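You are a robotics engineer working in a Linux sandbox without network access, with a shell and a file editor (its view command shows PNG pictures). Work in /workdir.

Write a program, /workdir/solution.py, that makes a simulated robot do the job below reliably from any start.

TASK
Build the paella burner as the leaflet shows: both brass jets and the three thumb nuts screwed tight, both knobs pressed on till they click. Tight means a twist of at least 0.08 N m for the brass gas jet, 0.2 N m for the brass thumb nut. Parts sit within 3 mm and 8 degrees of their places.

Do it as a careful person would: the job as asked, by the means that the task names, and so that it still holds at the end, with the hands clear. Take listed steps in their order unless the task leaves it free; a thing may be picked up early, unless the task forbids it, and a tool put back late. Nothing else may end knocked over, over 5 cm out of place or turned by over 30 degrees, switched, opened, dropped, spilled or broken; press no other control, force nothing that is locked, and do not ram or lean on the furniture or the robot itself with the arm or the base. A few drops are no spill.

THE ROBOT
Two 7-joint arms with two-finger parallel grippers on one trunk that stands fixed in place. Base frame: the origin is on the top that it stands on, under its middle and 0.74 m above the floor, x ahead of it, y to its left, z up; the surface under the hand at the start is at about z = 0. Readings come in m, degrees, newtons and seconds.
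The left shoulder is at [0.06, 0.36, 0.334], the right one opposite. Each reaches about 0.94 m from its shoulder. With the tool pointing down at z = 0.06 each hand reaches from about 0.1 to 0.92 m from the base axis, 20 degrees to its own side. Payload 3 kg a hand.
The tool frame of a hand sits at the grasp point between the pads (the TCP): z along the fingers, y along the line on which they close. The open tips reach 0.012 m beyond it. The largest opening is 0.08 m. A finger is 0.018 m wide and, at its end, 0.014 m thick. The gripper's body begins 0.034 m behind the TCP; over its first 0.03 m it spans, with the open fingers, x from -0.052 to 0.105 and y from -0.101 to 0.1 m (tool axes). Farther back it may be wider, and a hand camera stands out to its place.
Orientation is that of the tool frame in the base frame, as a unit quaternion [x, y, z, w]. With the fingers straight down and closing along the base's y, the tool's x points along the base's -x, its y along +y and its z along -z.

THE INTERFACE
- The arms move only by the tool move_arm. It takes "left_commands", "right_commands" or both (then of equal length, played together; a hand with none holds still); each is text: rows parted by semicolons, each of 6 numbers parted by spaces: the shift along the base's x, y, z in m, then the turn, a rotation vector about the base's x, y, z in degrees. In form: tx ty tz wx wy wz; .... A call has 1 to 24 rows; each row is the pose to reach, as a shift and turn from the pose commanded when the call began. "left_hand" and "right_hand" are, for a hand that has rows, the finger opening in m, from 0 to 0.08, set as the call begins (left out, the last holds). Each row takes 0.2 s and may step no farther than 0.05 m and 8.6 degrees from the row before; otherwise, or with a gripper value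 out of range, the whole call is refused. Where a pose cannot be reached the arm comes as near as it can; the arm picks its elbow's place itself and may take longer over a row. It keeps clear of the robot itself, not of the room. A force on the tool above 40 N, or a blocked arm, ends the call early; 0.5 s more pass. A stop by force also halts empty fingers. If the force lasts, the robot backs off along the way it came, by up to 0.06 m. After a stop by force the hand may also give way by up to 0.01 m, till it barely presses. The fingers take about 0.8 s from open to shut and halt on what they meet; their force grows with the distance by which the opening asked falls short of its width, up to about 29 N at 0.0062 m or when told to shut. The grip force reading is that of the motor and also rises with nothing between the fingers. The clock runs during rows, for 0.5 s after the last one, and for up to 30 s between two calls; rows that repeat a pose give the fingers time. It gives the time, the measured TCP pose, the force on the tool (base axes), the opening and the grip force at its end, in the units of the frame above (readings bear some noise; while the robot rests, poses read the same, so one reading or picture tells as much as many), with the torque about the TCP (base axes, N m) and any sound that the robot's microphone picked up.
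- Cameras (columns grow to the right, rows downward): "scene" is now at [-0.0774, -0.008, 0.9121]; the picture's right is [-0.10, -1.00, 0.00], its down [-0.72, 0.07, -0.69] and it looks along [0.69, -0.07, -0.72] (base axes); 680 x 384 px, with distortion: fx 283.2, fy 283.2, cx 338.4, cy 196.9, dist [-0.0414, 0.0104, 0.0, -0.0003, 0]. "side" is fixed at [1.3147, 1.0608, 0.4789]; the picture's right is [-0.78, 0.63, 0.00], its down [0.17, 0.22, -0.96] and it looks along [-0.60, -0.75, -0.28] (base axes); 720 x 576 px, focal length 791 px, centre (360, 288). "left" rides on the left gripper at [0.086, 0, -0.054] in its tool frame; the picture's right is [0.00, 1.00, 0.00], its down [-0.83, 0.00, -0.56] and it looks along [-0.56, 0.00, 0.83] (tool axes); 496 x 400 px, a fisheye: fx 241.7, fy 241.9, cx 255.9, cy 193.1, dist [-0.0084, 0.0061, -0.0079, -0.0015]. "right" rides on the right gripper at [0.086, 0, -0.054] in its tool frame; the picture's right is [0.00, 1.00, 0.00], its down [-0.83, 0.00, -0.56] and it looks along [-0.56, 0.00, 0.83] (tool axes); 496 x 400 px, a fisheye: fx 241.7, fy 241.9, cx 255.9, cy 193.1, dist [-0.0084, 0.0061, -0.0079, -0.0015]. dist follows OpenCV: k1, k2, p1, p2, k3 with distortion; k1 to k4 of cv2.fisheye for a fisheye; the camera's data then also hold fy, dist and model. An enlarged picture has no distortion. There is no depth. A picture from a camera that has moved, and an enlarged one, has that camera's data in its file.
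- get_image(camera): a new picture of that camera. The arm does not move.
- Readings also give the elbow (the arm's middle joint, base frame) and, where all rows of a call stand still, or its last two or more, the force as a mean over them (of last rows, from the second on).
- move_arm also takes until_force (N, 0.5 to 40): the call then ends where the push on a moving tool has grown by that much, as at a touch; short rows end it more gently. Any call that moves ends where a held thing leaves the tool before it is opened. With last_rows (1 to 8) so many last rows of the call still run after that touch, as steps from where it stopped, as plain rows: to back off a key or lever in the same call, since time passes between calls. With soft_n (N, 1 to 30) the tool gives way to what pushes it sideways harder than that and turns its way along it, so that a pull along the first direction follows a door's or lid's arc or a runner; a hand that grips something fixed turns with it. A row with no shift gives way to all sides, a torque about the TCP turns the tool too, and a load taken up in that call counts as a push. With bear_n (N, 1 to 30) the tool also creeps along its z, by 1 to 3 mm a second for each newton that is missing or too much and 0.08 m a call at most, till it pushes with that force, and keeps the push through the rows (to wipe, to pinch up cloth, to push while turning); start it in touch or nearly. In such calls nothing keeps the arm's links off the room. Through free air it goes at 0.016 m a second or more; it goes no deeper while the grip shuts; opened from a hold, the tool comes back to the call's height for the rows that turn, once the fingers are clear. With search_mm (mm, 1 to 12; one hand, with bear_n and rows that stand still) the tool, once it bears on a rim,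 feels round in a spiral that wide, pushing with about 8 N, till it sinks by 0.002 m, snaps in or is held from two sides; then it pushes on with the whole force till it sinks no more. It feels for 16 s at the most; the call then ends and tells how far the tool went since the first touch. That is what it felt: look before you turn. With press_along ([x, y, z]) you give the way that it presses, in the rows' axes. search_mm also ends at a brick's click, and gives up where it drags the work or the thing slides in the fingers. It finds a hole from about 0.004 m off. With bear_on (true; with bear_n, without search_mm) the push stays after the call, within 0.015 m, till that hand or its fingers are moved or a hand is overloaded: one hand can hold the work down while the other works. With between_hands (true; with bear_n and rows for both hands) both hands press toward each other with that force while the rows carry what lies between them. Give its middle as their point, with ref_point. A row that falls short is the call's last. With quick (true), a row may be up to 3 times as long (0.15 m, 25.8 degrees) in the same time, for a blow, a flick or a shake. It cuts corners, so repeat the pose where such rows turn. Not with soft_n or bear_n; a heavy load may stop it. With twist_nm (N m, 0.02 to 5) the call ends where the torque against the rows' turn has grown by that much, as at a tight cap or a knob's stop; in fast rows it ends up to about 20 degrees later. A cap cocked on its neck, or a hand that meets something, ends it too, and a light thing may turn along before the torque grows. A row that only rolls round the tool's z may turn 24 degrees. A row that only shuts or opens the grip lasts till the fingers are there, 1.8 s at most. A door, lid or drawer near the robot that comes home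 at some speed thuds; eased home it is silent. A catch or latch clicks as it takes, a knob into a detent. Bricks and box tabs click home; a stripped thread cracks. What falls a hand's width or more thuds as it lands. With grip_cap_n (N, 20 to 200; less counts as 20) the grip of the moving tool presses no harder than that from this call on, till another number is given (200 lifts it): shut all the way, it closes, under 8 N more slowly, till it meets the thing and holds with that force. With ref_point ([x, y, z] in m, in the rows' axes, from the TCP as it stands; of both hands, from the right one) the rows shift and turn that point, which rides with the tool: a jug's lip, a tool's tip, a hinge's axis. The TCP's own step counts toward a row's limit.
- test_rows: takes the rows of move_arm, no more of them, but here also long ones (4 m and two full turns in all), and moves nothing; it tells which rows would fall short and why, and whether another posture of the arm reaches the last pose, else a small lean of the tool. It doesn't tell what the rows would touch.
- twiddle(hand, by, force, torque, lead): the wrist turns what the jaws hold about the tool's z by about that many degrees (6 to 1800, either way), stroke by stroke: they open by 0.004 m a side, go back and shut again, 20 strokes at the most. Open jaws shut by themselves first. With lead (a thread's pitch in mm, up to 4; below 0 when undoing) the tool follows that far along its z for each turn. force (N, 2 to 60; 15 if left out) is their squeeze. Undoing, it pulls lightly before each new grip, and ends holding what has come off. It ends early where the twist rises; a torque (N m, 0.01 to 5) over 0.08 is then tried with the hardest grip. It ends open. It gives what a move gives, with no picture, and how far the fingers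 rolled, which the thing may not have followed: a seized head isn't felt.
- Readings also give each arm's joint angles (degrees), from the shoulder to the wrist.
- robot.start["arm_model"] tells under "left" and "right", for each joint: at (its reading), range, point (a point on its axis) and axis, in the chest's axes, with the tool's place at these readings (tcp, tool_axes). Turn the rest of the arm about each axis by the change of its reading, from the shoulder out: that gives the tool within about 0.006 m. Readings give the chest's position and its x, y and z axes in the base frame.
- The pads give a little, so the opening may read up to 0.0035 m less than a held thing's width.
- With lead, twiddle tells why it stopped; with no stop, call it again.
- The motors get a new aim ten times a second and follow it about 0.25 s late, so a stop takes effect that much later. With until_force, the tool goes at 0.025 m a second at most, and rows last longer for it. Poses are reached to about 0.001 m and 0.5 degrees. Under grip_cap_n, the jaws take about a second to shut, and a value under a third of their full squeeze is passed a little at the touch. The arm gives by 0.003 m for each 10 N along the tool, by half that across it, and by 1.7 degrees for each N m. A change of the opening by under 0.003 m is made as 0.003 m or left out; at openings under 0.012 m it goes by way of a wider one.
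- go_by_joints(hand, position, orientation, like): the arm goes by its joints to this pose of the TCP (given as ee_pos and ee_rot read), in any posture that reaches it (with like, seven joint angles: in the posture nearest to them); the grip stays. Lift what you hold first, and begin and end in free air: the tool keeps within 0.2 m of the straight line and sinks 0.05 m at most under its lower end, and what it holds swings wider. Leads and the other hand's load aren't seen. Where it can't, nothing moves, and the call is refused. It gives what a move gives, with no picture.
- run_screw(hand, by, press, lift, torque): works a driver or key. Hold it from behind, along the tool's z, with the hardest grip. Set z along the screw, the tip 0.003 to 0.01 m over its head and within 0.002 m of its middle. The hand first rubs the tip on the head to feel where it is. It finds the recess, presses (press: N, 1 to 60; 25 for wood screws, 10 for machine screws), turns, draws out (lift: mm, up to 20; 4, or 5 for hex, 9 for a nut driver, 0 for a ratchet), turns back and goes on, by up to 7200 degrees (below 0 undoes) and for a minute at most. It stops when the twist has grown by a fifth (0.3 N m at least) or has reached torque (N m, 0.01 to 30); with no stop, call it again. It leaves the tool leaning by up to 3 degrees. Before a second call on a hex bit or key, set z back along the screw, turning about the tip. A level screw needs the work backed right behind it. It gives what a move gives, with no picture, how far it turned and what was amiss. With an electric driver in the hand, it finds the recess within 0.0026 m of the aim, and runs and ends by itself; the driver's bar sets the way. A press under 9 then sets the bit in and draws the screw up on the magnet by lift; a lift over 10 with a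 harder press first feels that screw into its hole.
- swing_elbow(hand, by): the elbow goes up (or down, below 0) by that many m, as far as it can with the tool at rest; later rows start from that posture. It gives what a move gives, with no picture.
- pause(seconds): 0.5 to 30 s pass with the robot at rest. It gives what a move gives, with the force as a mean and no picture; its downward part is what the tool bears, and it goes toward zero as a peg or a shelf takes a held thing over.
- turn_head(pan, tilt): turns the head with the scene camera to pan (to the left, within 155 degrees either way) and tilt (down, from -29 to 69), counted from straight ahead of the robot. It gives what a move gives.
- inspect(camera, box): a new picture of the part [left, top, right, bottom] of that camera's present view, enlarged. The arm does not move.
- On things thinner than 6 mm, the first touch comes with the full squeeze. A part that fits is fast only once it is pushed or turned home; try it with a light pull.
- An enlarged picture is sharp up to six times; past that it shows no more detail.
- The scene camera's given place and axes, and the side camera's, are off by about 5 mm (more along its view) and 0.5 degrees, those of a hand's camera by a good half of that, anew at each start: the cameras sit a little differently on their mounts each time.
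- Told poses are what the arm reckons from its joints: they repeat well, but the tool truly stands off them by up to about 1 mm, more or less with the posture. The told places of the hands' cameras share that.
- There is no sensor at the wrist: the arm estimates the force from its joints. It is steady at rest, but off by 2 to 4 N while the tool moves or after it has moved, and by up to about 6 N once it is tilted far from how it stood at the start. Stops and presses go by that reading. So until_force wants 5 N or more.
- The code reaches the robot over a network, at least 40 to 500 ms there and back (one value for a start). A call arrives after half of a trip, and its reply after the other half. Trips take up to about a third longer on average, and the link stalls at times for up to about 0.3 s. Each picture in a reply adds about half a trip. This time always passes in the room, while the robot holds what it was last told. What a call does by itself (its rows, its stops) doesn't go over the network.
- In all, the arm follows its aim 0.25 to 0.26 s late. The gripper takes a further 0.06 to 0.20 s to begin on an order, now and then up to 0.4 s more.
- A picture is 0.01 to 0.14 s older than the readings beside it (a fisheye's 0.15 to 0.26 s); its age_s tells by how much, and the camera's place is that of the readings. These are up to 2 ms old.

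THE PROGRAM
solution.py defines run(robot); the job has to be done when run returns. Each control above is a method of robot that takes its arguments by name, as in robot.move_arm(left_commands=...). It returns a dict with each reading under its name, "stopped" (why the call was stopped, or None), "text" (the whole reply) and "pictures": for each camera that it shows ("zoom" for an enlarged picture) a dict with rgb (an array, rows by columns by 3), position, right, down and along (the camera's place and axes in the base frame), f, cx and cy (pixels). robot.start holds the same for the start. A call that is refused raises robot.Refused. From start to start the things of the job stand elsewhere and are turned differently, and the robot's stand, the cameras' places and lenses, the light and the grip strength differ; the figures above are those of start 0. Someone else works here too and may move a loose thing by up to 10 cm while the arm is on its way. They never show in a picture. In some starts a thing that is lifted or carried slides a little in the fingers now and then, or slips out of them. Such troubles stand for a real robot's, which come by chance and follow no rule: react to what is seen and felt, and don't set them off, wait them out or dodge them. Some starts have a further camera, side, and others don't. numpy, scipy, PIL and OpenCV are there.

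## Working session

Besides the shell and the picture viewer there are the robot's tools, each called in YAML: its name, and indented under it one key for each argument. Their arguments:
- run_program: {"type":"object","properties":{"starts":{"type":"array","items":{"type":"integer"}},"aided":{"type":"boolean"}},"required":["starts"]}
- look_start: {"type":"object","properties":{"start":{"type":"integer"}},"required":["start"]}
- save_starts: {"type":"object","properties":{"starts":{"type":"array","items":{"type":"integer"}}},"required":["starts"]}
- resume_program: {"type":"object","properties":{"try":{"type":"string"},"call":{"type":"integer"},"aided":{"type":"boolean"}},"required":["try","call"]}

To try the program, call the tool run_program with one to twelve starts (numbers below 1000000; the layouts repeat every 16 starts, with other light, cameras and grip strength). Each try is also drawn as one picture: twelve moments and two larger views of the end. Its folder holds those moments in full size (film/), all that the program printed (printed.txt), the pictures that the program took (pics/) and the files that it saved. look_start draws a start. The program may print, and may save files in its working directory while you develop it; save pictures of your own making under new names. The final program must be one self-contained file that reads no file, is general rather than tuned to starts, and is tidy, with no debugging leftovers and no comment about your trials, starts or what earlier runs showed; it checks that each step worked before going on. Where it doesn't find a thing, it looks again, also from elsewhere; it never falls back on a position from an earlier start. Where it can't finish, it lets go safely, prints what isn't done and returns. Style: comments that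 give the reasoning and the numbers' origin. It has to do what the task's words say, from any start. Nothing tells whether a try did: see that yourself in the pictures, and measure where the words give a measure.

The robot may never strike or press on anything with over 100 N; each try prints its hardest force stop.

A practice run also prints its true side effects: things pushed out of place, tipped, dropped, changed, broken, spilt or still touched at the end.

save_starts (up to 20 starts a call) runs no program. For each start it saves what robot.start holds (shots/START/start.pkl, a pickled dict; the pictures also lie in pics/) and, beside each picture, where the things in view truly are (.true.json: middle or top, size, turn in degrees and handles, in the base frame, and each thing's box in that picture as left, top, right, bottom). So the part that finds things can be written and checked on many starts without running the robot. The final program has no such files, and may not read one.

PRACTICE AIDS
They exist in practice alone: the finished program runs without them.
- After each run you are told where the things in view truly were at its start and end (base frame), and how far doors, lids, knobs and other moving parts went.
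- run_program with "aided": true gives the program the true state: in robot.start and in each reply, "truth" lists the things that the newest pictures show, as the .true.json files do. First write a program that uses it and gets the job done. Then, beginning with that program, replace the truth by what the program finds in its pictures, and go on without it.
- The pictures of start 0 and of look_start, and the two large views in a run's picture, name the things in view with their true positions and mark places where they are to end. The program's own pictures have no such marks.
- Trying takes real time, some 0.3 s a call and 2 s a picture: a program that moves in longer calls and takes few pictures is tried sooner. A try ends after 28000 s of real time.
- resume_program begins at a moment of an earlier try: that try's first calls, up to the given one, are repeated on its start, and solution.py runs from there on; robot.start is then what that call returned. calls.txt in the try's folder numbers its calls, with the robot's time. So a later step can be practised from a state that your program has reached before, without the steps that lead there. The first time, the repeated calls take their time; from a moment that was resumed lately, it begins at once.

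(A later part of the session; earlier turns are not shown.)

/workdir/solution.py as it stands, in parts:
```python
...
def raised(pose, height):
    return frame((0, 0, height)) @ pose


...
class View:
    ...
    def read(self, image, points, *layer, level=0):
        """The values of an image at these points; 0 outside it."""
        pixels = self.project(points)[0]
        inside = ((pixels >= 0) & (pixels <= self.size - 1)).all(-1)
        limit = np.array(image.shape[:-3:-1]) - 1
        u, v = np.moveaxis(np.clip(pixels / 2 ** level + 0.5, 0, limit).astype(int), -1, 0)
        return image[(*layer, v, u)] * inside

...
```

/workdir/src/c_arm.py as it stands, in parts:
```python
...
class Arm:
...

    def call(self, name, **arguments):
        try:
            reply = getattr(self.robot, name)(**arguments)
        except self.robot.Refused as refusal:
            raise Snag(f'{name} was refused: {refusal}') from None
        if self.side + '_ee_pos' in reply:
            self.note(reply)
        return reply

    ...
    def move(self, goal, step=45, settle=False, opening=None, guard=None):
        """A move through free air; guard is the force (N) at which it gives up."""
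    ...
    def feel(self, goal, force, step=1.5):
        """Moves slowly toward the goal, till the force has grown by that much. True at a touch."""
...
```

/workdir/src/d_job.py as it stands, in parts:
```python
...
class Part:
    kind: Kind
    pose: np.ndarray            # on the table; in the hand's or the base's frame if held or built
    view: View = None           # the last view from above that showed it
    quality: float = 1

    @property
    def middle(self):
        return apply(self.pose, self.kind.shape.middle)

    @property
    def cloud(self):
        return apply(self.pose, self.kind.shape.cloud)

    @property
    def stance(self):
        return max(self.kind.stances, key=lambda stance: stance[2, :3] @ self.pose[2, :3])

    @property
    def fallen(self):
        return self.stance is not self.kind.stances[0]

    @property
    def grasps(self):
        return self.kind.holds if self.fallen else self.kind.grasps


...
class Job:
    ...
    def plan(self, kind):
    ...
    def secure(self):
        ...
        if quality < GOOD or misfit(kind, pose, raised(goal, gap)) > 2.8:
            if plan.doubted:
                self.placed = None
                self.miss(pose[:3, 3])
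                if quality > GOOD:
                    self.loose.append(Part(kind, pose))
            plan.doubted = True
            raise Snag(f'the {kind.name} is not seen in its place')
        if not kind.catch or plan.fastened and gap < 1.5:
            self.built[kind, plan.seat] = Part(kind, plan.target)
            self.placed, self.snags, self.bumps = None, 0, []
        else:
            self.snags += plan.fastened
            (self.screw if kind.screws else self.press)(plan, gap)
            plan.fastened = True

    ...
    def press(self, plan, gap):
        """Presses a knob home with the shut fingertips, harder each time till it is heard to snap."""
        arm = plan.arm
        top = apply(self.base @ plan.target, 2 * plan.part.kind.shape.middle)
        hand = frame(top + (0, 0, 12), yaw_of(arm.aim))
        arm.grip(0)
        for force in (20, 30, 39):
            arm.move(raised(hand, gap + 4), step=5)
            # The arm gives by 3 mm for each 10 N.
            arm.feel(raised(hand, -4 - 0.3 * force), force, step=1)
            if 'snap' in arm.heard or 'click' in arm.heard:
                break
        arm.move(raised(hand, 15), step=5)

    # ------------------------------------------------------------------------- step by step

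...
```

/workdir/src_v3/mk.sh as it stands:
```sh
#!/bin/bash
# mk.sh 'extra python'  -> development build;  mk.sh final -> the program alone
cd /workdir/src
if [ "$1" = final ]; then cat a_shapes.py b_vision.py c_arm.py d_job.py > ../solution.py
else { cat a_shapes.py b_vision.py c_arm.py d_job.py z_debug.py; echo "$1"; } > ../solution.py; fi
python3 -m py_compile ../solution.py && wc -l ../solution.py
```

```bash
cd /workdir/src; python3 - <<'EOF'
import re
p='d_job.py'; s=open(p).read()
s=s.replace("""        if not kind.catch or plan.fastened and gap < 1.5:
""","""        # Without the click, a knob is only taken to be home if it is well below its catch.
        if not kind.catch or plan.fastened and gap < (1.5 if kind.screws or arm.clicked else 0.6):
""")
old=s[s.index("        for force in (20, 30, 39):"):s.index("        arm.move(raised(hand, 15), step=5)\n\n    # ------------------------------------------------------------------------- step by step")]
new="""        # The arm gives by up to 0.4 mm for each N. A call ends at 40 N, but only 0.25 s later,
        # so the last and faster push gets to the 45 N that the stiffest clip may need.
        for force, step in ((30, 1), (36, 1), (39, 2)):
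            arm.move(raised(hand, gap + 4), step=5)
            arm.feel(raised(hand, -4 - 0.5 * force), force, step)
            if arm.clicked:
                break
"""
s=s.replace(old,new)
open(p,'w').write(s)
p='c_arm.py'; s=open(p).read()
s=s.replace("""    def call(self, name, **arguments):
""","""    @property
    def clicked(self):
        \"\"\"Whether a clip was heard since the hand last took a part.\"\"\"
        return 'snap' in self.heard or 'click' in self.heard

    def call(self, name, **arguments):
""")
open(p,'w').write(s)
EOF
grep -h "heard" /workdir/runs/026_start*/printed.txt | grep -o "heard: [a-z ,]*" | sort | uniq -c; ./mk.sh ""; tail -3 ../solution.py
```

```text
     18 heard: snap
      1 heard: thud
1666 ../solution.py
RESUME = None
STOP = None
```

run_program:
  starts: [18,19,20,21,22,23,24,25,26,27,28,29]

```text
start 18: the program ran to its end; ended at 1462 s after 811 calls; force stops 0; side effects: none; picture: runs/030_start18/film.png
truly, at the start (base frame, m): paella burner base middle [0.561, 0.027, 0.045], turned 90.0 degrees; air collar middle [0.657, -0.26, 0.022], turned 90.0 degrees; small burner ring middle [0.506, -0.286, 0.019], turned -30.0 degrees; air collar middle [0.657, -0.195, 0.022], turned 90.0 degrees; large burner ring middle [0.506, -0.284, 0.019], turned 30.0 degrees; iron pan rest middle [0.597, 0.276, 0.022], turned 90.0 degrees; wind guard middle [0.539, 0.297, 0.039], turned 90.0 degrees; iron pan rest middle [0.597, 0.398, 0.022], turned 90.0 degrees; wind guard middle [0.484, 0.297, 0.039], turned 90.0 degrees; iron pan rest middle [0.657, 0.276, 0.022], turned 90.0 degrees; wind guard middle [0.429, 0.297, 0.039], turned 90.0 degrees; brass gas jet middle [0.657, -0.375, 0.014], turned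 90.0 degrees; red gas knob middle [0.657, 0.365, 0.015], turned 90.0 degrees; brass gas jet middle [0.657, -0.32, 0.014], turned 90.0 degrees; red gas knob middle [0.657, 0.427, 0.015], turned 90.0 degrees; brass thumb nut middle [0.543, 0.427, 0.012], turned 90.0 degrees
truly, at the end (base frame, m): paella burner base middle [0.56, 0.027, 0.045], turned 90.0 degrees; air collar middle [0.61, 0.072, 0.028], turned 179.0 degrees; small burner ring middle [0.537, 0.026, 0.05], turned -30.0 degrees; air collar middle [0.568, 0.007, 0.028], turned 93.0 degrees; large burner ring middle [0.537, 0.029, 0.05], turned 30.0 degrees; iron pan rest middle [0.44, 0.027, 0.083], turned 180.0 degrees; wind guard middle [0.655, 0.027, 0.045], turned -90.0 degrees; iron pan rest middle [0.579, 0.108, 0.083], turned 60.0 degrees; wind guard middle [0.473, 0.132, 0.045], turned 30.0 degrees; iron pan rest middle [0.58, -0.054, 0.083], turned -60.0 degrees; wind guard middle [0.473, -0.078, 0.045], turned 150.0 degrees; brass gas jet middle [0.568, 0.007, 0.027], turned 80.0 degrees; red gas knob middle [0.707, 0.062, 0.047], turned 70.0 degrees; brass gas jet middle [0.61, 0.071, 0.027], turned 161.0 degrees; red gas knob middle [0.707, -0.008, 0.047], turned 30.0 degrees; brass thumb nut middle [0.594, 0.133, 0.085], turned -87.0 degrees
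[374] Trying again: the left hand was stopped: stopped in row 3 (left hand): the held thing left the tool; the comma
[411] Trying again: the left hand was stopped: stopped in row 3 (left hand): the held thing left the tool; the comma
[811] The burner is built.
[811] real time 2234 cpu 173 views 142 t 1462

start 19: the program ran to its end; ended at 1586 s after 808 calls; force stops 0; side effects: none; picture: runs/030_start19/film.png
truly, at the start (base frame, m): paella burner base middle [0.548, -0.074, 0.045], turned 90.0 degrees; air collar middle [0.657, -0.36, 0.022], turned 90.0 degrees; small burner ring middle [0.506, -0.386, 0.019], turned -30.0 degrees; air collar middle [0.657, -0.295, 0.022], turned 90.0 degrees; large burner ring middle [0.506, -0.384, 0.019], turned 30.0 degrees; iron pan rest middle [0.597, 0.176, 0.022], turned 90.0 degrees; wind guard middle [0.539, 0.197, 0.039], turned 90.0 degrees; iron pan rest middle [0.597, 0.298, 0.022], turned 90.0 degrees; wind guard middle [0.484, 0.197, 0.039], turned 90.0 degrees; iron pan rest middle [0.657, 0.176, 0.022], turned 90.0 degrees; wind guard middle [0.429, 0.197, 0.039], turned 90.0 degrees; brass gas jet middle [0.657, -0.475, 0.014], turned 90.0 degrees; red gas knob middle [0.657, 0.265, 0.015], turned 90.0 degrees; brass gas jet middle [0.657, -0.42, 0.014], turned 90.0 degrees; red gas knob middle [0.657, 0.327, 0.015], turned 90.0 degrees; brass thumb nut middle [0.543, 0.327, 0.012], turned 90.0 degrees
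truly, at the end (base frame, m): paella burner base middle [0.547, -0.074, 0.045], turned 90.0 degrees; air collar middle [0.555, -0.094, 0.028], turned 180.0 degrees; small burner ring middle [0.523, -0.075, 0.05], turned -30.0 degrees; air collar middle [0.597, -0.029, 0.028], turned 175.0 degrees; large burner ring middle [0.523, -0.072, 0.05], turned 30.0 degrees; iron pan rest middle [0.427, -0.074, 0.083], turned -180.0 degrees; wind guard middle [0.642, -0.074, 0.045], turned -90.0 degrees; iron pan rest middle [0.567, 0.006, 0.083], turned 60.0 degrees; wind guard middle [0.459, -0.179, 0.045], turned 150.0 degrees; iron pan rest middle [0.567, -0.154, 0.083], turned -60.0 degrees; wind guard middle [0.459, 0.03, 0.045], turned 30.0 degrees; brass gas jet middle [0.555, -0.094, 0.027], turned 81.0 degrees; red gas knob middle [0.694, -0.109, 0.047], turned 53.0 degrees; brass gas jet middle [0.596, -0.03, 0.027], turned -123.0 degrees; red gas knob middle [0.694, -0.039, 0.047], turned 70.0 degrees; brass thumb nut middle [0.581, 0.032, 0.085], turned 135.0 degrees
[366] Trying again: the pan rest is no longer where it was seen.
[808] The burner is built.
[808] real time 2387 cpu 138 views 142 t 1586

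start 20: the program ran to its end; ended at 1494 s after 780 calls; force stops 0; side effects: none; picture: runs/030_start20/film.png
truly, at the start (base frame, m): paella burner base middle [0.535, -0.07, 0.045], turned 90.0 degrees; air collar middle [0.657, -0.36, 0.022], turned 90.0 degrees; small burner ring middle [0.506, -0.386, 0.019], turned -30.0 degrees; air collar middle [0.657, -0.295, 0.022], turned 90.0 degrees; large burner ring middle [0.506, -0.384, 0.019], turned 30.0 degrees; iron pan rest middle [0.573, 0.182, 0.022], turned 91.0 degrees; wind guard middle [0.514, 0.202, 0.039], turned 91.0 degrees; iron pan rest middle [0.571, 0.304, 0.022], turned 91.0 degrees; wind guard middle [0.459, 0.201, 0.039], turned 91.0 degrees; iron pan rest middle [0.633, 0.182, 0.022], turned 91.0 degrees; wind guard middle [0.404, 0.201, 0.039], turned 91.0 degrees; brass gas jet middle [0.657, -0.475, 0.014], turned 90.0 degrees; red gas knob middle [0.632, 0.271, 0.015], turned 91.0 degrees; brass gas jet middle [0.657, -0.42, 0.014], turned 90.0 degrees; red gas knob middle [0.631, 0.333, 0.015], turned 91.0 degrees; brass thumb nut middle [0.517, 0.332, 0.012], turned 91.0 degrees
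truly, at the end (base frame, m): paella burner base middle [0.535, -0.07, 0.045], turned 90.0 degrees; air collar middle [0.542, -0.09, 0.028], turned 180.0 degrees; small burner ring middle [0.511, -0.071, 0.05], turned -31.0 degrees; air collar middle [0.584, -0.026, 0.028], turned 89.0 degrees; large burner ring middle [0.51, -0.069, 0.05], turned 30.0 degrees; iron pan rest middle [0.415, -0.069, 0.083], turned 180.0 degrees; wind guard middle [0.629, -0.071, 0.045], turned -90.0 degrees; iron pan rest middle [0.555, 0.01, 0.083], turned 60.0 degrees; wind guard middle [0.447, -0.174, 0.045], turned 150.0 degrees; iron pan rest middle [0.554, -0.15, 0.083], turned -60.0 degrees; wind guard middle [0.448, 0.036, 0.045], turned 30.0 degrees; brass gas jet middle [0.542, -0.09, 0.027], turned 80.0 degrees; red gas knob middle [0.682, -0.105, 0.047], turned 80.0 degrees; brass gas jet middle [0.584, -0.026, 0.027], turned -123.0 degrees; red gas knob middle [0.682, -0.035, 0.047], turned 70.0 degrees; brass thumb nut middle [0.569, 0.036, 0.085], turned 129.0 degrees
[780] The burner is built.
[780] real time 2269 cpu 104 views 134 t 1494

start 21: the program ran to its end; ended at 1450 s after 792 calls; force stops 0; side effects: none; picture: runs/030_start21/film.png
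truly, at the start (base frame, m): paella burner base middle [0.542, -0.075, 0.045], turned 93.0 degrees; air collar middle [0.657, -0.36, 0.022], turned 90.0 degrees; small burner ring middle [0.506, -0.386, 0.019], turned -30.0 degrees; air collar middle [0.657, -0.295, 0.022], turned 90.0 degrees; large burner ring middle [0.506, -0.384, 0.019], turned 30.0 degrees; iron pan rest middle [0.59, 0.189, 0.022], turned 91.0 degrees; wind guard middle [0.532, 0.209, 0.039], turned 91.0 degrees; iron pan rest middle [0.588, 0.311, 0.022], turned 91.0 degrees; wind guard middle [0.477, 0.208, 0.039], turned 91.0 degrees; iron pan rest middle [0.65, 0.19, 0.022], turned 91.0 degrees; wind guard middle [0.422, 0.207, 0.039], turned 91.0 degrees; brass gas jet middle [0.657, -0.475, 0.014], turned 90.0 degrees; red gas knob middle [0.648, 0.279, 0.015], turned 91.0 degrees; brass gas jet middle [0.657, -0.42, 0.014], turned 90.0 degrees; red gas knob middle [0.647, 0.341, 0.015], turned 91.0 degrees; brass thumb nut middle [0.533, 0.339, 0.012], turned 91.0 degrees
truly, at the end (base frame, m): paella burner base middle [0.542, -0.075, 0.045], turned 93.0 degrees; air collar middle [0.551, -0.095, 0.028], turned 175.0 degrees; small burner ring middle [0.518, -0.077, 0.05], turned -27.0 degrees; air collar middle [0.59, -0.028, 0.028], turned 177.0 degrees; large burner ring middle [0.518, -0.075, 0.05], turned 33.0 degrees; iron pan rest middle [0.422, -0.08, 0.083], turned -177.0 degrees; wind guard middle [0.636, -0.071, 0.045], turned -87.0 degrees; iron pan rest middle [0.558, 0.006, 0.083], turned 63.0 degrees; wind guard middle [0.46, -0.184, 0.045], turned 153.0 degrees; iron pan rest middle [0.566, -0.155, 0.083], turned -57.0 degrees; wind guard middle [0.449,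 0.026, 0.045], turned 33.0 degrees; brass gas jet middle [0.551, -0.094, 0.027], turned 81.0 degrees; red gas knob middle [0.687, -0.033, 0.047], turned 82.0 degrees; brass gas jet middle [0.589, -0.028, 0.027], turned -120.0 degrees; red gas knob middle [0.691, -0.103, 0.047], turned 39.0 degrees; brass thumb nut middle [0.571, 0.032, 0.085], turned 102.0 degrees
[508] Trying again: the left hand was stopped: stopped in row 4 (left hand): the held thing left the tool; the comma
[792] The burner is built.
[792] real time 2221 cpu 108 views 140 t 1450

start 22: the program ran to its end; ended at 1343 s after 759 calls; force stops 1, the hardest at 40 N; side effects: none; picture: runs/030_start22/film.png
truly, at the start (base frame, m): paella burner base middle [0.54, -0.075, 0.045], turned 92.0 degrees; air collar middle [0.657, -0.36, 0.022], turned 90.0 degrees; small burner ring middle [0.506, -0.386, 0.019], turned -30.0 degrees; air collar middle [0.657, -0.295, 0.022], turned 90.0 degrees; large burner ring middle [0.506, -0.383, 0.019], turned 30.0 degrees; iron pan rest middle [0.606, 0.194, 0.022], turned 94.0 degrees; wind guard middle [0.547, 0.211, 0.039], turned 94.0 degrees; iron pan rest middle [0.598, 0.316, 0.022], turned 94.0 degrees; wind guard middle [0.492, 0.208, 0.039], turned 94.0 degrees; iron pan rest middle [0.666, 0.198, 0.022], turned 94.0 degrees; wind guard middle [0.437, 0.204, 0.039], turned 94.0 degrees; brass gas jet middle [0.657, -0.475, 0.014], turned 90.0 degrees; red gas knob middle [0.66, 0.287, 0.015], turned 94.0 degrees; brass gas jet middle [0.657, -0.42, 0.014], turned 90.0 degrees; red gas knob middle [0.656, 0.349, 0.015], turned 94.0 degrees; brass thumb nut middle [0.542, 0.341, 0.012], turned 94.0 degrees
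truly, at the end (base frame, m): paella burner base middle [0.539, -0.076, 0.045], turned 92.0 degrees; air collar middle [0.548, -0.096, 0.028], turned -180.0 degrees; small burner ring middle [0.515, -0.078, 0.05], turned -28.0 degrees; air collar middle [0.587, -0.03, 0.028], turned -179.0 degrees; large burner ring middle [0.515, -0.075, 0.05], turned 32.0 degrees; iron pan rest middle [0.42, -0.08, 0.083], turned -178.0 degrees; wind guard middle [0.634, -0.073, 0.045], turned -88.0 degrees; iron pan rest middle [0.556, 0.005, 0.083], turned 62.0 degrees; wind guard middle [0.456, -0.184, 0.045], turned 152.0 degrees; iron pan rest middle [0.562, -0.156, 0.083], turned -58.0 degrees; wind guard middle [0.448, 0.025, 0.045], turned 32.0 degrees; brass gas jet middle [0.548, -0.096, 0.027], turned 80.0 degrees; red gas knob middle [0.688, -0.106, 0.047], turned 84.0 degrees; brass gas jet middle [0.587, -0.03, 0.027], turned -121.0 degrees; red gas knob middle [0.685, -0.036, 0.047], turned 74.0 degrees; brass thumb nut middle [0.57, 0.031, 0.085], turned 129.0 degrees
[759] The burner is built.
[759] real time 2088 cpu 74 views 129 t 1343

start 23: the program ran to its end; ended at 1569 s after 772 calls; force stops 0; side effects: none; picture: runs/030_start23/film.png
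truly, at the start (base frame, m): paella burner base middle [0.518, 0.036, 0.045], turned 90.0 degrees; air collar middle [0.657, -0.26, 0.022], turned 90.0 degrees; small burner ring middle [0.506, -0.286, 0.019], turned -30.0 degrees; air collar middle [0.657, -0.195, 0.022], turned 90.0 degrees; large burner ring middle [0.506, -0.283, 0.019], turned 30.0 degrees; iron pan rest middle [0.6, 0.3, 0.022], turned 96.0 degrees; wind guard middle [0.54, 0.315, 0.039], turned 96.0 degrees; iron pan rest middle [0.588, 0.422, 0.022], turned 96.0 degrees; wind guard middle [0.486, 0.31, 0.039], turned 96.0 degrees; iron pan rest middle [0.66, 0.306, 0.022], turned 96.0 degrees; wind guard middle [0.431, 0.305, 0.039], turned 96.0 degrees; brass gas jet middle [0.657, -0.375, 0.014], turned 90.0 degrees; red gas knob middle [0.651, 0.395, 0.015], turned 96.0 degrees; brass gas jet middle [0.657, -0.32, 0.014], turned 90.0 degrees; red gas knob middle [0.645, 0.456, 0.015], turned 96.0 degrees; brass thumb nut middle [0.532, 0.445, 0.012], turned 96.0 degrees
truly, at the end (base frame, m): paella burner base middle [0.518, 0.036, 0.045], turned 90.0 degrees; air collar middle [0.567, 0.079, 0.028], turned 180.0 degrees; small burner ring middle [0.494, 0.035, 0.05], turned -30.0 degrees; air collar middle [0.525, 0.015, 0.028], turned 91.0 degrees; large burner ring middle [0.494, 0.037, 0.05], turned 30.0 degrees; iron pan rest middle [0.398, 0.037, 0.083], turned 180.0 degrees; wind guard middle [0.612, 0.034, 0.045], turned -90.0 degrees; iron pan rest middle [0.537, 0.116, 0.083], turned 60.0 degrees; wind guard middle [0.431, 0.141, 0.045], turned 29.0 degrees; iron pan rest middle [0.537, -0.045, 0.083], turned -60.0 degrees; wind guard middle [0.43, -0.069, 0.045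], turned 150.0 degrees; brass gas jet middle [0.525, 0.016, 0.027], turned 80.0 degrees; red gas knob middle [0.665, 0.07, 0.047], turned 76.0 degrees; brass gas jet middle [0.567, 0.079, 0.027], turned 160.0 degrees; red gas knob middle [0.665, 0.0, 0.047], turned 36.0 degrees; brass thumb nut middle [0.552, 0.141, 0.085], turned -93.0 degrees
[772] The burner is built.
[772] real time 2291 cpu 72 views 129 t 1568

start 24: the program ran to its end; ended at 1326 s after 786 calls; force stops 0; side effects: none; picture: runs/030_start24/film.png
truly, at the start (base frame, m): paella burner base middle [0.559, -0.084, 0.045], turned 91.0 degrees; air collar middle [0.657, -0.36, 0.022], turned 90.0 degrees; small burner ring middle [0.506, -0.386, 0.019], turned -30.0 degrees; air collar middle [0.657, -0.295, 0.022], turned 90.0 degrees; large burner ring middle [0.506, -0.384, 0.019], turned 30.0 degrees; iron pan rest middle [0.581, 0.176, 0.022], turned 89.0 degrees; wind guard middle [0.523, 0.198, 0.039], turned 89.0 degrees; iron pan rest middle [0.583, 0.298, 0.022], turned 89.0 degrees; wind guard middle [0.468, 0.199, 0.039], turned 89.0 degrees; iron pan rest middle [0.641, 0.176, 0.022], turned 89.0 degrees; wind guard middle [0.413, 0.2, 0.039], turned 89.0 degrees; brass gas jet middle [0.657, -0.475, 0.014], turned 90.0 degrees; red gas knob middle [0.642, 0.265, 0.015], turned 89.0 degrees; brass gas jet middle [0.657, -0.42, 0.014], turned 90.0 degrees; red gas knob middle [0.643, 0.327, 0.015], turned 89.0 degrees; brass thumb nut middle [0.529, 0.328, 0.012], turned 89.0 degrees
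truly, at the end (base frame, m): paella burner base middle [0.558, -0.085, 0.045], turned 91.0 degrees; air collar middle [0.567, -0.104, 0.028], turned -180.0 degrees; small burner ring middle [0.535, -0.087, 0.05], turned -29.0 degrees; air collar middle [0.607, -0.04, 0.028], turned -180.0 degrees; large burner ring middle [0.534, -0.084, 0.05], turned 31.0 degrees; iron pan rest middle [0.439, -0.086, 0.083], turned -179.0 degrees; wind guard middle [0.653, -0.084, 0.045], turned -89.0 degrees; iron pan rest middle [0.577, -0.004, 0.083], turned 61.0 degrees; wind guard middle [0.472, -0.191, 0.045], turned 151.0 degrees; iron pan rest middle [0.579, -0.165, 0.083], turned -59.0 degrees; wind guard middle [0.47, 0.019, 0.045], turned 31.0 degrees; brass gas jet middle [0.566, -0.105, 0.027], turned 80.0 degrees; red gas knob middle [0.705, -0.048, 0.047], turned 99.0 degrees; brass gas jet middle [0.607, -0.04, 0.027], turned -120.0 degrees; red gas knob middle [0.706, -0.118, 0.047], turned 35.0 degrees; brass thumb nut middle [0.591, 0.021, 0.085], turned 124.0 degrees
[786] The burner is built.
[786] real time 2026 cpu 73 views 131 t 1326

start 25: the program ran to its end; ended at 1428 s after 763 calls; force stops 0; side effects: none; picture: runs/030_start25/film.png
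truly, at the start (base frame, m): paella burner base middle [0.54, -0.076, 0.045], turned 91.0 degrees; air collar middle [0.657, -0.36, 0.022], turned 90.0 degrees; small burner ring middle [0.506, -0.386, 0.019], turned -30.0 degrees; air collar middle [0.657, -0.295, 0.022], turned 90.0 degrees; large burner ring middle [0.506, -0.384, 0.019], turned 30.0 degrees; iron pan rest middle [0.599, 0.205, 0.022], turned 96.0 degrees; wind guard middle [0.539, 0.22, 0.039], turned 96.0 degrees; iron pan rest middle [0.587, 0.327, 0.022], turned 96.0 degrees; wind guard middle [0.484, 0.215, 0.039], turned 96.0 degrees; iron pan rest middle [0.659, 0.211, 0.022], turned 96.0 degrees; wind guard middle [0.429, 0.21, 0.039], turned 96.0 degrees; brass gas jet middle [0.657, -0.475, 0.014], turned 90.0 degrees; red gas knob middle [0.65, 0.3, 0.015], turned 96.0 degrees; brass gas jet middle [0.657, -0.42, 0.014], turned 90.0 degrees; red gas knob middle [0.644, 0.362, 0.015], turned 96.0 degrees; brass thumb nut middle [0.53, 0.35, 0.012], turned 96.0 degrees
truly, at the end (base frame, m): paella burner base middle [0.54, -0.077, 0.045], turned 91.0 degrees; air collar middle [0.548, -0.097, 0.028], turned 180.0 degrees; small burner ring middle [0.516, -0.079, 0.05], turned -29.0 degrees; air collar middle [0.588, -0.032, 0.028], turned -180.0 degrees; large burner ring middle [0.516, -0.076, 0.05], turned 31.0 degrees; iron pan rest middle [0.42, -0.079, 0.083], turned -179.0 degrees; wind guard middle [0.634, -0.076, 0.045], turned -89.0 degrees; iron pan rest middle [0.558, 0.004, 0.083], turned 61.0 degrees; wind guard middle [0.454, -0.183, 0.045], turned 151.0 degrees; iron pan rest middle [0.56, -0.157, 0.083], turned -59.0 degrees; wind guard middle [0.451, 0.027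, 0.045], turned 31.0 degrees; brass gas jet middle [0.548, -0.097, 0.027], turned 80.0 degrees; red gas knob middle [0.687, -0.109, 0.047], turned 75.0 degrees; brass gas jet middle [0.588, -0.032, 0.027], turned -120.0 degrees; red gas knob middle [0.686, -0.039, 0.047], turned 76.0 degrees; brass thumb nut middle [0.572, 0.03, 0.085], turned 137.0 degrees
[763] The burner is built.
[763] real time 2177 cpu 71 views 129 t 1428

start 26: the program ran to its end; ended at 1542 s after 791 calls; force stops 0; side effects: none; picture: runs/030_start26/film.png
truly, at the start (base frame, m): paella burner base middle [0.543, -0.078, 0.045], turned 89.0 degrees; air collar middle [0.657, -0.36, 0.022], turned 90.0 degrees; small burner ring middle [0.506, -0.386, 0.019], turned -30.0 degrees; air collar middle [0.657, -0.295, 0.022], turned 90.0 degrees; large burner ring middle [0.506, -0.383, 0.019], turned 30.0 degrees; iron pan rest middle [0.6, 0.182, 0.022], turned 92.0 degrees; wind guard middle [0.541, 0.201, 0.039], turned 92.0 degrees; iron pan rest middle [0.597, 0.304, 0.022], turned 92.0 degrees; wind guard middle [0.486, 0.2, 0.039], turned 92.0 degrees; iron pan rest middle [0.66, 0.183, 0.022], turned 92.0 degrees; wind guard middle [0.431, 0.198, 0.039], turned 92.0 degrees; brass gas jet middle [0.657, -0.475, 0.014], turned 90.0 degrees; red gas knob middle [0.657, 0.272, 0.015], turned 92.0 degrees; brass gas jet middle [0.657, -0.42, 0.014], turned 90.0 degrees; red gas knob middle [0.656, 0.334, 0.015], turned 92.0 degrees; brass thumb nut middle [0.542, 0.331, 0.012], turned 92.0 degrees
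truly, at the end (base frame, m): paella burner base middle [0.542, -0.078, 0.045], turned 89.0 degrees; air collar middle [0.55, -0.098, 0.028], turned -180.0 degrees; small burner ring middle [0.518, -0.078, 0.05], turned -31.0 degrees; air collar middle [0.592, -0.034, 0.028], turned 180.0 degrees; large burner ring middle [0.519, -0.076, 0.05], turned 29.0 degrees; iron pan rest middle [0.423, -0.076, 0.083], turned 179.0 degrees; wind guard middle [0.637, -0.079, 0.045], turned -91.0 degrees; iron pan rest middle [0.563, 0.002, 0.083], turned 59.0 degrees; wind guard middle [0.453, -0.181, 0.045], turned 149.0 degrees; iron pan rest middle [0.561, -0.158, 0.083], turned -61.0 degrees; wind guard middle [0.456, 0.029, 0.045], turned 30.0 degrees; brass gas jet middle [0.55, -0.098, 0.027], turned 81.0 degrees; red gas knob middle [0.69, -0.045, 0.047], turned 101.0 degrees; brass gas jet middle [0.592, -0.034, 0.027], turned -120.0 degrees; red gas knob middle [0.689, -0.115, 0.047], turned 42.0 degrees; brass thumb nut middle [0.578, 0.028, 0.085], turned 132.0 degrees
[791] The burner is built.
[791] real time 2315 cpu 104 views 136 t 1542

start 27: the program ran to its end; ended at 1428 s after 782 calls; force stops 0; side effects: none; picture: runs/030_start27/film.png
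truly, at the start (base frame, m): paella burner base middle [0.525, -0.075, 0.045], turned 90.0 degrees; air collar middle [0.657, -0.36, 0.022], turned 90.0 degrees; small burner ring middle [0.506, -0.386, 0.019], turned -30.0 degrees; air collar middle [0.657, -0.295, 0.022], turned 90.0 degrees; large burner ring middle [0.506, -0.384, 0.019], turned 30.0 degrees; iron pan rest middle [0.58, 0.188, 0.022], turned 92.0 degrees; wind guard middle [0.521, 0.206, 0.039], turned 92.0 degrees; iron pan rest middle [0.575, 0.31, 0.022], turned 92.0 degrees; wind guard middle [0.466, 0.204, 0.039], turned 92.0 degrees; iron pan rest middle [0.64, 0.19, 0.022], turned 92.0 degrees; wind guard middle [0.411, 0.202, 0.039], turned 92.0 degrees; brass gas jet middle [0.657, -0.475, 0.014], turned 90.0 degrees; red gas knob middle [0.636, 0.279, 0.015], turned 92.0 degrees; brass gas jet middle [0.657, -0.42, 0.014], turned 90.0 degrees; red gas knob middle [0.633, 0.341, 0.015], turned 92.0 degrees; brass thumb nut middle [0.519, 0.337, 0.012], turned 92.0 degrees
truly, at the end (base frame, m): paella burner base middle [0.525, -0.075, 0.045], turned 90.0 degrees; air collar middle [0.533, -0.095, 0.028], turned 180.0 degrees; small burner ring middle [0.501, -0.076, 0.05], turned -30.0 degrees; air collar middle [0.574, -0.031, 0.028], turned -180.0 degrees; large burner ring middle [0.501, -0.073, 0.05], turned 30.0 degrees; iron pan rest middle [0.405, -0.075, 0.083], turned 180.0 degrees; wind guard middle [0.619, -0.076, 0.045], turned -90.0 degrees; iron pan rest middle [0.544, 0.005, 0.083], turned 60.0 degrees; wind guard middle [0.437, -0.18, 0.045], turned 150.0 degrees; iron pan rest middle [0.544, -0.156, 0.083], turned -60.0 degrees; wind guard middle [0.438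, 0.03, 0.045], turned 30.0 degrees; brass gas jet middle [0.532, -0.095, 0.027], turned 81.0 degrees; red gas knob middle [0.672, -0.11, 0.047], turned 82.0 degrees; brass gas jet middle [0.574, -0.031, 0.027], turned -120.0 degrees; red gas knob middle [0.672, -0.04, 0.047], turned 73.0 degrees; brass thumb nut middle [0.559, 0.031, 0.085], turned 130.0 degrees
[782] The burner is built.
[782] real time 2193 cpu 101 views 134 t 1428

start 28: the program ran to its end; ended at 1421 s after 800 calls; force stops 0; side effects: none; picture: runs/030_start28/film.png
truly, at the start (base frame, m): paella burner base middle [0.534, -0.13, 0.045], turned 91.0 degrees; air collar middle [0.657, -0.41, 0.022], turned 90.0 degrees; small burner ring middle [0.506, -0.436, 0.019], turned -30.0 degrees; air collar middle [0.657, -0.345, 0.022], turned 90.0 degrees; large burner ring middle [0.506, -0.434, 0.019], turned 30.0 degrees; iron pan rest middle [0.6, 0.143, 0.022], turned 92.0 degrees; wind guard middle [0.541, 0.162, 0.039], turned 92.0 degrees; iron pan rest middle [0.595, 0.265, 0.022], turned 92.0 degrees; wind guard middle [0.486, 0.159, 0.039], turned 92.0 degrees; iron pan rest middle [0.66, 0.145, 0.022], turned 92.0 degrees; wind guard middle [0.431, 0.157, 0.039], turned 92.0 degrees; brass gas jet middle [0.657, -0.525, 0.014], turned 90.0 degrees; red gas knob middle [0.656, 0.234, 0.015], turned 92.0 degrees; brass gas jet middle [0.657, -0.47, 0.014], turned 90.0 degrees; red gas knob middle [0.654, 0.296, 0.015], turned 92.0 degrees; brass thumb nut middle [0.54, 0.292, 0.012], turned 92.0 degrees
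truly, at the end (base frame, m): paella burner base middle [0.534, -0.13, 0.045], turned 91.0 degrees; air collar middle [0.542, -0.149, 0.028], turned -180.0 degrees; small burner ring middle [0.51, -0.132, 0.05], turned -29.0 degrees; air collar middle [0.583, -0.086, 0.028], turned 180.0 degrees; large burner ring middle [0.51, -0.129, 0.05], turned 30.0 degrees; iron pan rest middle [0.414, -0.131, 0.083], turned -180.0 degrees; wind guard middle [0.447, -0.236, 0.045], turned 151.0 degrees; iron pan rest middle [0.553, -0.05, 0.083], turned 60.0 degrees; wind guard middle [0.446, -0.026, 0.045], turned 31.0 degrees; iron pan rest middle [0.554, -0.21, 0.083], turned -59.0 degrees; wind guard middle [0.629, -0.13, 0.045], turned -90.0 degrees; brass gas jet middle [0.542, -0.15, 0.027], turned 90.0 degrees; red gas knob middle [0.681, -0.094, 0.047], turned 102.0 degrees; brass gas jet middle [0.583, -0.086, 0.027], turned -120.0 degrees; red gas knob middle [0.681, -0.164, 0.047], turned 43.0 degrees; brass thumb nut middle [0.567, -0.024, 0.085], turned 128.0 degrees
[394] Trying again: the pan rest is no longer where it was seen.
[800] The burner is built.
[800] real time 2227 cpu 121 views 140 t 1421

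start 29: the program ran to its end; ended at 1504 s after 790 calls; force stops 0; side effects: none; picture: runs/030_start29/film.png
truly, at the start (base frame, m): paella burner base middle [0.521, 0.024, 0.045], turned 88.0 degrees; air collar middle [0.657, -0.26, 0.022], turned 90.0 degrees; small burner ring middle [0.506, -0.286, 0.019], turned -30.0 degrees; air collar middle [0.657, -0.195, 0.022], turned 90.0 degrees; large burner ring middle [0.506, -0.283, 0.019], turned 30.0 degrees; iron pan rest middle [0.597, 0.276, 0.022], turned 90.0 degrees; wind guard middle [0.539, 0.297, 0.039], turned 90.0 degrees; iron pan rest middle [0.597, 0.398, 0.022], turned 90.0 degrees; wind guard middle [0.484, 0.297, 0.039], turned 90.0 degrees; iron pan rest middle [0.657, 0.276, 0.022], turned 90.0 degrees; wind guard middle [0.429, 0.297, 0.039], turned 90.0 degrees; brass gas jet middle [0.657, -0.375, 0.014], turned 90.0 degrees; red gas knob middle [0.657, 0.365, 0.015], turned 90.0 degrees; brass gas jet middle [0.657, -0.32, 0.014], turned 90.0 degrees; red gas knob middle [0.657, 0.427, 0.015], turned 90.0 degrees; brass thumb nut middle [0.543, 0.427, 0.012], turned 90.0 degrees
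truly, at the end (base frame, m): paella burner base middle [0.52, 0.024, 0.045], turned 89.0 degrees; air collar middle [0.571, 0.067, 0.028], turned 180.0 degrees; small burner ring middle [0.497, 0.023, 0.05], turned -32.0 degrees; air collar middle [0.527, 0.003, 0.028], turned 90.0 degrees; large burner ring middle [0.496, 0.026, 0.05], turned 29.0 degrees; iron pan rest middle [0.401, 0.027, 0.083], turned 179.0 degrees; wind guard middle [0.615, 0.021, 0.045], turned -91.0 degrees; iron pan rest middle [0.542, 0.104, 0.083], turned 59.0 degrees; wind guard middle [0.436, 0.131, 0.045], turned 29.0 degrees; iron pan rest middle [0.538, -0.057, 0.083], turned -61.0 degrees; wind guard middle [0.43, -0.079, 0.045], turned 149.0 degrees; brass gas jet middle [0.528, 0.004, 0.027], turned 80.0 degrees; red gas knob middle [0.668, 0.055, 0.047], turned 77.0 degrees; brass gas jet middle [0.571, 0.067, 0.027], turned 161.0 degrees; red gas knob middle [0.667, -0.015, 0.047], turned 31.0 degrees; brass thumb nut middle [0.557, 0.129, 0.085], turned -87.0 degrees
[790] The burner is built.
[790] real time 2257 cpu 101 views 134 t 1504
```

View /workdir/runs/030_start18/film.png

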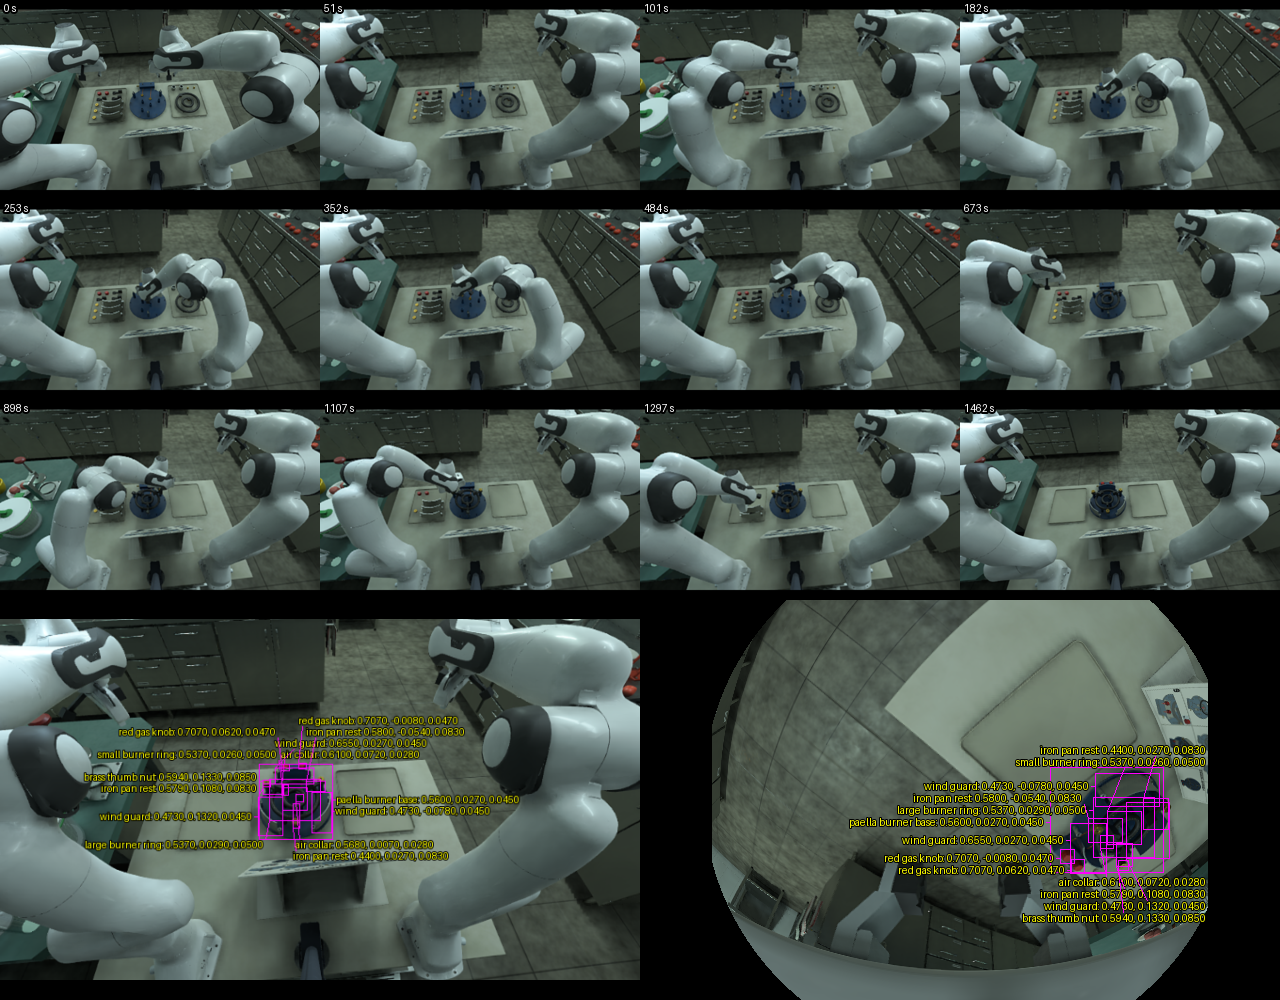

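```bash
cd /workdir; cat dev/log.sh; awk '/^\[3[5-9][0-9] |^\[4[0-4][0-9] |^Trying/' runs/030_start18/log.txt | grep -v "parked" | cut -c1-230
```

```text
#!/bin/bash
# log.sh RUN [lines]: the printed log without plain moves
f=$(ls -d /workdir/runs/$1* | head -1)/log.txt; [ -f $f ] || f=${f%log.txt}printed.txt
sed 's/move_arm //; s/; the commanded pose[^]]*//' $f | grep -Ev '^\[[0-9]+ [0-9]+s\] (left|right) \{.*\[\]$' | grep -v 'measure_loose/pick' | cut -c1-${W:-190}
[350 589s] picked w 23.8 (0.31 0.03 -14.95) yaw 0.20 lean (0.12 -0.01) q [6.1, 36.6, -0.7, 114.6, -0.3, 28.9, -84.3] grip 26.3
[350 589s] == checkpoint held
[355 597s]   fit#364 (0 of 1) measure_held pan rest [354, 355] (0.17 0.02 -15.15) yaw -0.69 lean (-0.18 -0.08) q 0.9
[355 597s]   fit#365 measure_base/line_up/insert/advance base [354, 355] (534.01 25.75 -0.31) yaw 0.17 lean (-0.06 -0.05) q 0.77
[358 605s] == checkpoint secure
[361 607s]   fit#366 measure_base/secure/advance base [360, 361] (534.00 25.64 -0.26) yaw 0.15 lean (-0.05 -0.04) q 0.78
[361 607s]   fit#367 (0 of 1) secure pan rest [360, 361] (595.84 -80.37 66.25) yaw 120.49 lean (0.56 0.36) q 0.87
[361 607s] == checkpoint fetch pan rest
[366 618s]   fit#379 measure_loose/survey/fetch/advance thumb nut [366] (486.48 427.58 3.57) yaw 0.19 lean (0.00 0.03) q 0.55
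[366 618s] pick pan rest left seat 1 merit 5.6  (598.36 426.89 18.10) yaw -90.00 lean (0.11 0.08) -> (594.65 131.53 80.20) yaw -119.85 lean (-0.05 -0.04)
[370 627s]   fit#382 (0 of 1) measure_loose pan rest [370] (597.81 427.15 4.28) yaw -90.01 lean (0.17 -0.07) q 0.89
[370 627s]   fit#383 measure_loose/pick/fetch pan rest [370] (597.81 427.19 4.37) yaw -90.00 lean (0.29 -0.09) q 0.88
[370 627s]   fit#384 (0 of 1) measure_loose pan rest [366, 370] (597.83 427.10 4.27) yaw -89.97 lean (0.16 -0.13) q 0.84
[370 627s]   fit#385 measure_loose/pick/fetch pan rest [366, 370] (597.84 427.10 4.32) yaw -89.95 lean (0.24 -0.20) q 0.84
[374 634s] move_arm left {} (597.30 427.50 34.20) yaw -89.68 lean (0.32 -0.16) w 0.0 F [0.6, 1.2, -0.8] T [-0.04, -0.09, -0.12] ['stopped in row 3 (left hand): the held thing left the tool; the commanded pose is now the measured o
Trying again: the left hand was stopped: stopped in row 3 (left hand): the held thing left the tool; the commanded pose is now the measured one.
[374 634s] == checkpoint RECOVER
[376 636s] == checkpoint fetch pan rest
[380 641s]   detect pan rest [378, 380] 29s ['(598.02 427.57 5.15) yaw -88.69 lean (0.25 0.22) q 0.91']
[382 673s]   fit#569 measure_loose/survey/fetch/advance thumb nut [382] (486.30 427.52 2.10) yaw 0.19 lean (-0.00 -0.04) q 0.51
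[382 673s] pick pan rest left seat 1 merit 2.2  (598.00 427.17 18.29) yaw -88.67 lean (0.08 0.06) -> (594.65 131.53 80.20) yaw -119.85 lean (-0.05 -0.04)
[385 681s]   fit#574 (0 of 1) measure_loose pan rest [385] (597.55 427.49 4.48) yaw -88.67 lean (0.22 -0.09) q 0.84
[385 681s]   fit#575 measure_loose/pick/fetch pan rest [385] (597.54 427.55 4.55) yaw -88.65 lean (0.32 -0.10) q 0.87
[385 681s]   fit#576 (0 of 1) measure_loose pan rest [382, 385] (597.56 427.44 4.47) yaw -88.65 lean (0.20 -0.13) q 0.84
[385 681s]   fit#577 measure_loose/pick/fetch pan rest [382, 385] (597.56 427.43 4.47) yaw -88.60 lean (0.27 -0.18) q 0.87
[389 688s] picked w 23.8 (0.24 0.05 -14.22) yaw -0.06 lean (0.18 -0.06) q [-5.5, 30.4, -1.4, 127.3, 0.6, 22.2, -95.9] grip 26.0
[389 688s] == checkpoint held
[394 693s]   fit#578 (0 of 1) measure_held pan rest [393, 394] (0.31 0.02 -14.39) yaw -0.07 lean (-0.10 -0.29) q 0.83
[394 693s]   fit#579 measure_base/line_up/insert/advance base [393, 394] (534.46 25.89 -0.31) yaw 0.20 lean (0.01 -0.05) q 0.79
[397 701s] == checkpoint secure
[400 703s]   fit#580 measure_base/secure/advance base [399, 400] (534.64 26.03 -0.28) yaw 0.22 lean (0.01 -0.05) q 0.8
[400 703s]   fit#581 (0 of 1) secure pan rest [399, 400] (594.88 132.07 66.32) yaw -120.24 lean (-1.29 0.86) q 0.86
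[400 703s] == checkpoint fetch pan rest
[403 712s] pick pan rest left seat None merit 3.4  (598.32 252.60 41.98) yaw -89.97 lean (0.03 0.06) -> (520.14 -251.74 42.50) yaw 0.22 lean (0.00 0.00)
[406 720s]   fit#590 (0 of 1) measure_loose pan rest [406] (597.58 304.47 4.67) yaw -89.98 lean (-0.26 -0.09) q 0.84
[406 720s]   fit#591 measure_loose/pick/fetch pan rest [406] (597.58 304.62 5.18) yaw -89.97 lean (-0.13 -0.10) q 0.84
[406 720s]   fit#592 (0 of 1) measure_loose pan rest [403, 406] (597.59 304.66 5.25) yaw -89.97 lean (-0.04 -0.11) q 0.88
[406 720s]   fit#593 measure_loose/pick/fetch pan rest [403, 406] (597.58 304.67 5.34) yaw -89.96 lean (-0.01 -0.12) q 0.88
[410 726s] picked w 11.6 (-51.67 -0.03 -38.66) yaw -0.12 lean (-0.21 -0.01) q [9.2, 27.5, 1.9, 126.9, -2.2, 25.4, -77.0] grip 26.3
[410 726s] == checkpoint held
[411 727s] move_arm left {} (597.30 253.50 123.20) yaw -89.84 lean (0.08 -0.24) w 0.0 F [-0.9, 1.5, -0.9] T [-0.06, -0.25, -0.11] ['stopped in row 3 (left hand): the held thing left the tool; the commanded pose is now the measured
Trying again: the left hand was stopped: stopped in row 3 (left hand): the held thing left the tool; the commanded pose is now the measured one.
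[411 727s] == checkpoint RECOVER
[413 729s] == checkpoint fetch pan rest
[417 735s]   detect pan rest [415, 417] 37s ['(599.87 300.07 4.44) yaw -87.37 lean (0.05 0.08) q 0.93']
[419 767s] pick pan rest left seat None merit 3.8  (602.41 248.34 42.35) yaw -87.37 lean (0.05 0.06) -> (520.14 -251.74 42.50) yaw 0.22 lean (0.00 0.00)
[422 774s]   fit#770 (0 of 1) measure_loose pan rest [422] (599.73 299.78 4.23) yaw -87.43 lean (0.18 -0.05) q 0.92
[422 774s]   fit#771 measure_loose/pick/fetch pan rest [422] (599.70 299.82 4.32) yaw -87.37 lean (0.27 -0.08) q 0.92
[422 774s]   fit#772 (0 of 1) measure_loose pan rest [419, 422] (599.74 299.87 4.48) yaw -87.38 lean (0.22 -0.11) q 0.92
[422 774s]   fit#773 measure_loose/pick/fetch pan rest [419, 422] (599.71 299.95 4.67) yaw -87.33 lean (0.39 -0.15) q 0.93
[426 780s] picked w 11.6 (-51.71 0.05 -38.84) yaw -0.24 lean (-0.25 -0.18) q [2.6, 28.5, 8.3, 125.7, -10.4, 26.2, -67.9] grip 25.7
[426 780s] == checkpoint held
[430 793s] move_arm left {'until_force': 6} (520.20 -252.00 42.90) yaw 0.34 lean (0.34 0.23) w 11.6 F [0.3, 1.2, 0.5] T [-0.03, -0.22, 0.06] ["stopped in row 14 (left hand): the force on the tool changed by as much as was asked; t
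[431 794s] == checkpoint fetch pan rest
[435 804s] pick pan rest right seat 2 merit 8.7  (468.63 -251.86 18.51) yaw 0.68 lean (0.02 0.03) -> (412.57 25.56 80.11) yaw 0.22 lean (0.01 -0.05)
[438 809s]   fit#776 (0 of 1) measure_loose pan rest [438] (467.91 -251.51 4.86) yaw 0.52 lean (0.01 0.31) q 0.91
[438 809s]   fit#777 measure_loose/pick/fetch pan rest [438] (467.83 -251.52 5.00) yaw 0.50 lean (-0.02 0.41) q 0.95
[438 809s]   fit#778 (0 of 1) measure_loose pan rest [435, 438] (468.13 -251.53 4.66) yaw 0.49 lean (-0.05 0.22) q 0.85
[438 809s]   fit#779 measure_loose/pick/fetch pan rest [435, 438] (468.22 -251.56 4.61) yaw 0.47 lean (-0.12 0.24) q 0.89
[442 816s] picked w 23.8 (-0.58 -0.03 -14.19) yaw 0.01 lean (-0.12 0.25) q [17.8, 19.7, -2.1, 149.9, 3.9, 10.5, 11.4] grip 26.0
[442 816s] == checkpoint held
[447 821s]   fit#780 (0 of 1) measure_held pan rest [446, 447] (-0.78 -0.13 -14.23) yaw 0.46 lean (0.03 0.17) q 0.87
[447 821s]   fit#781 measure_base/line_up/insert/advance base [446, 447] (533.65 27.48 0.09) yaw 0.40 lean (0.06 0.01) q 0.85
[449 829s] move_arm right {'until_force': 6} (411.90 27.20 79.90) yaw -0.11 lean (0.23 -0.23) w 23.8 F [0.2, -1.0, 1.9] T [0.12, -0.01, 0.31] ["stopped in row 19 (right hand): the force on the tool changed by as much as was asked;
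```

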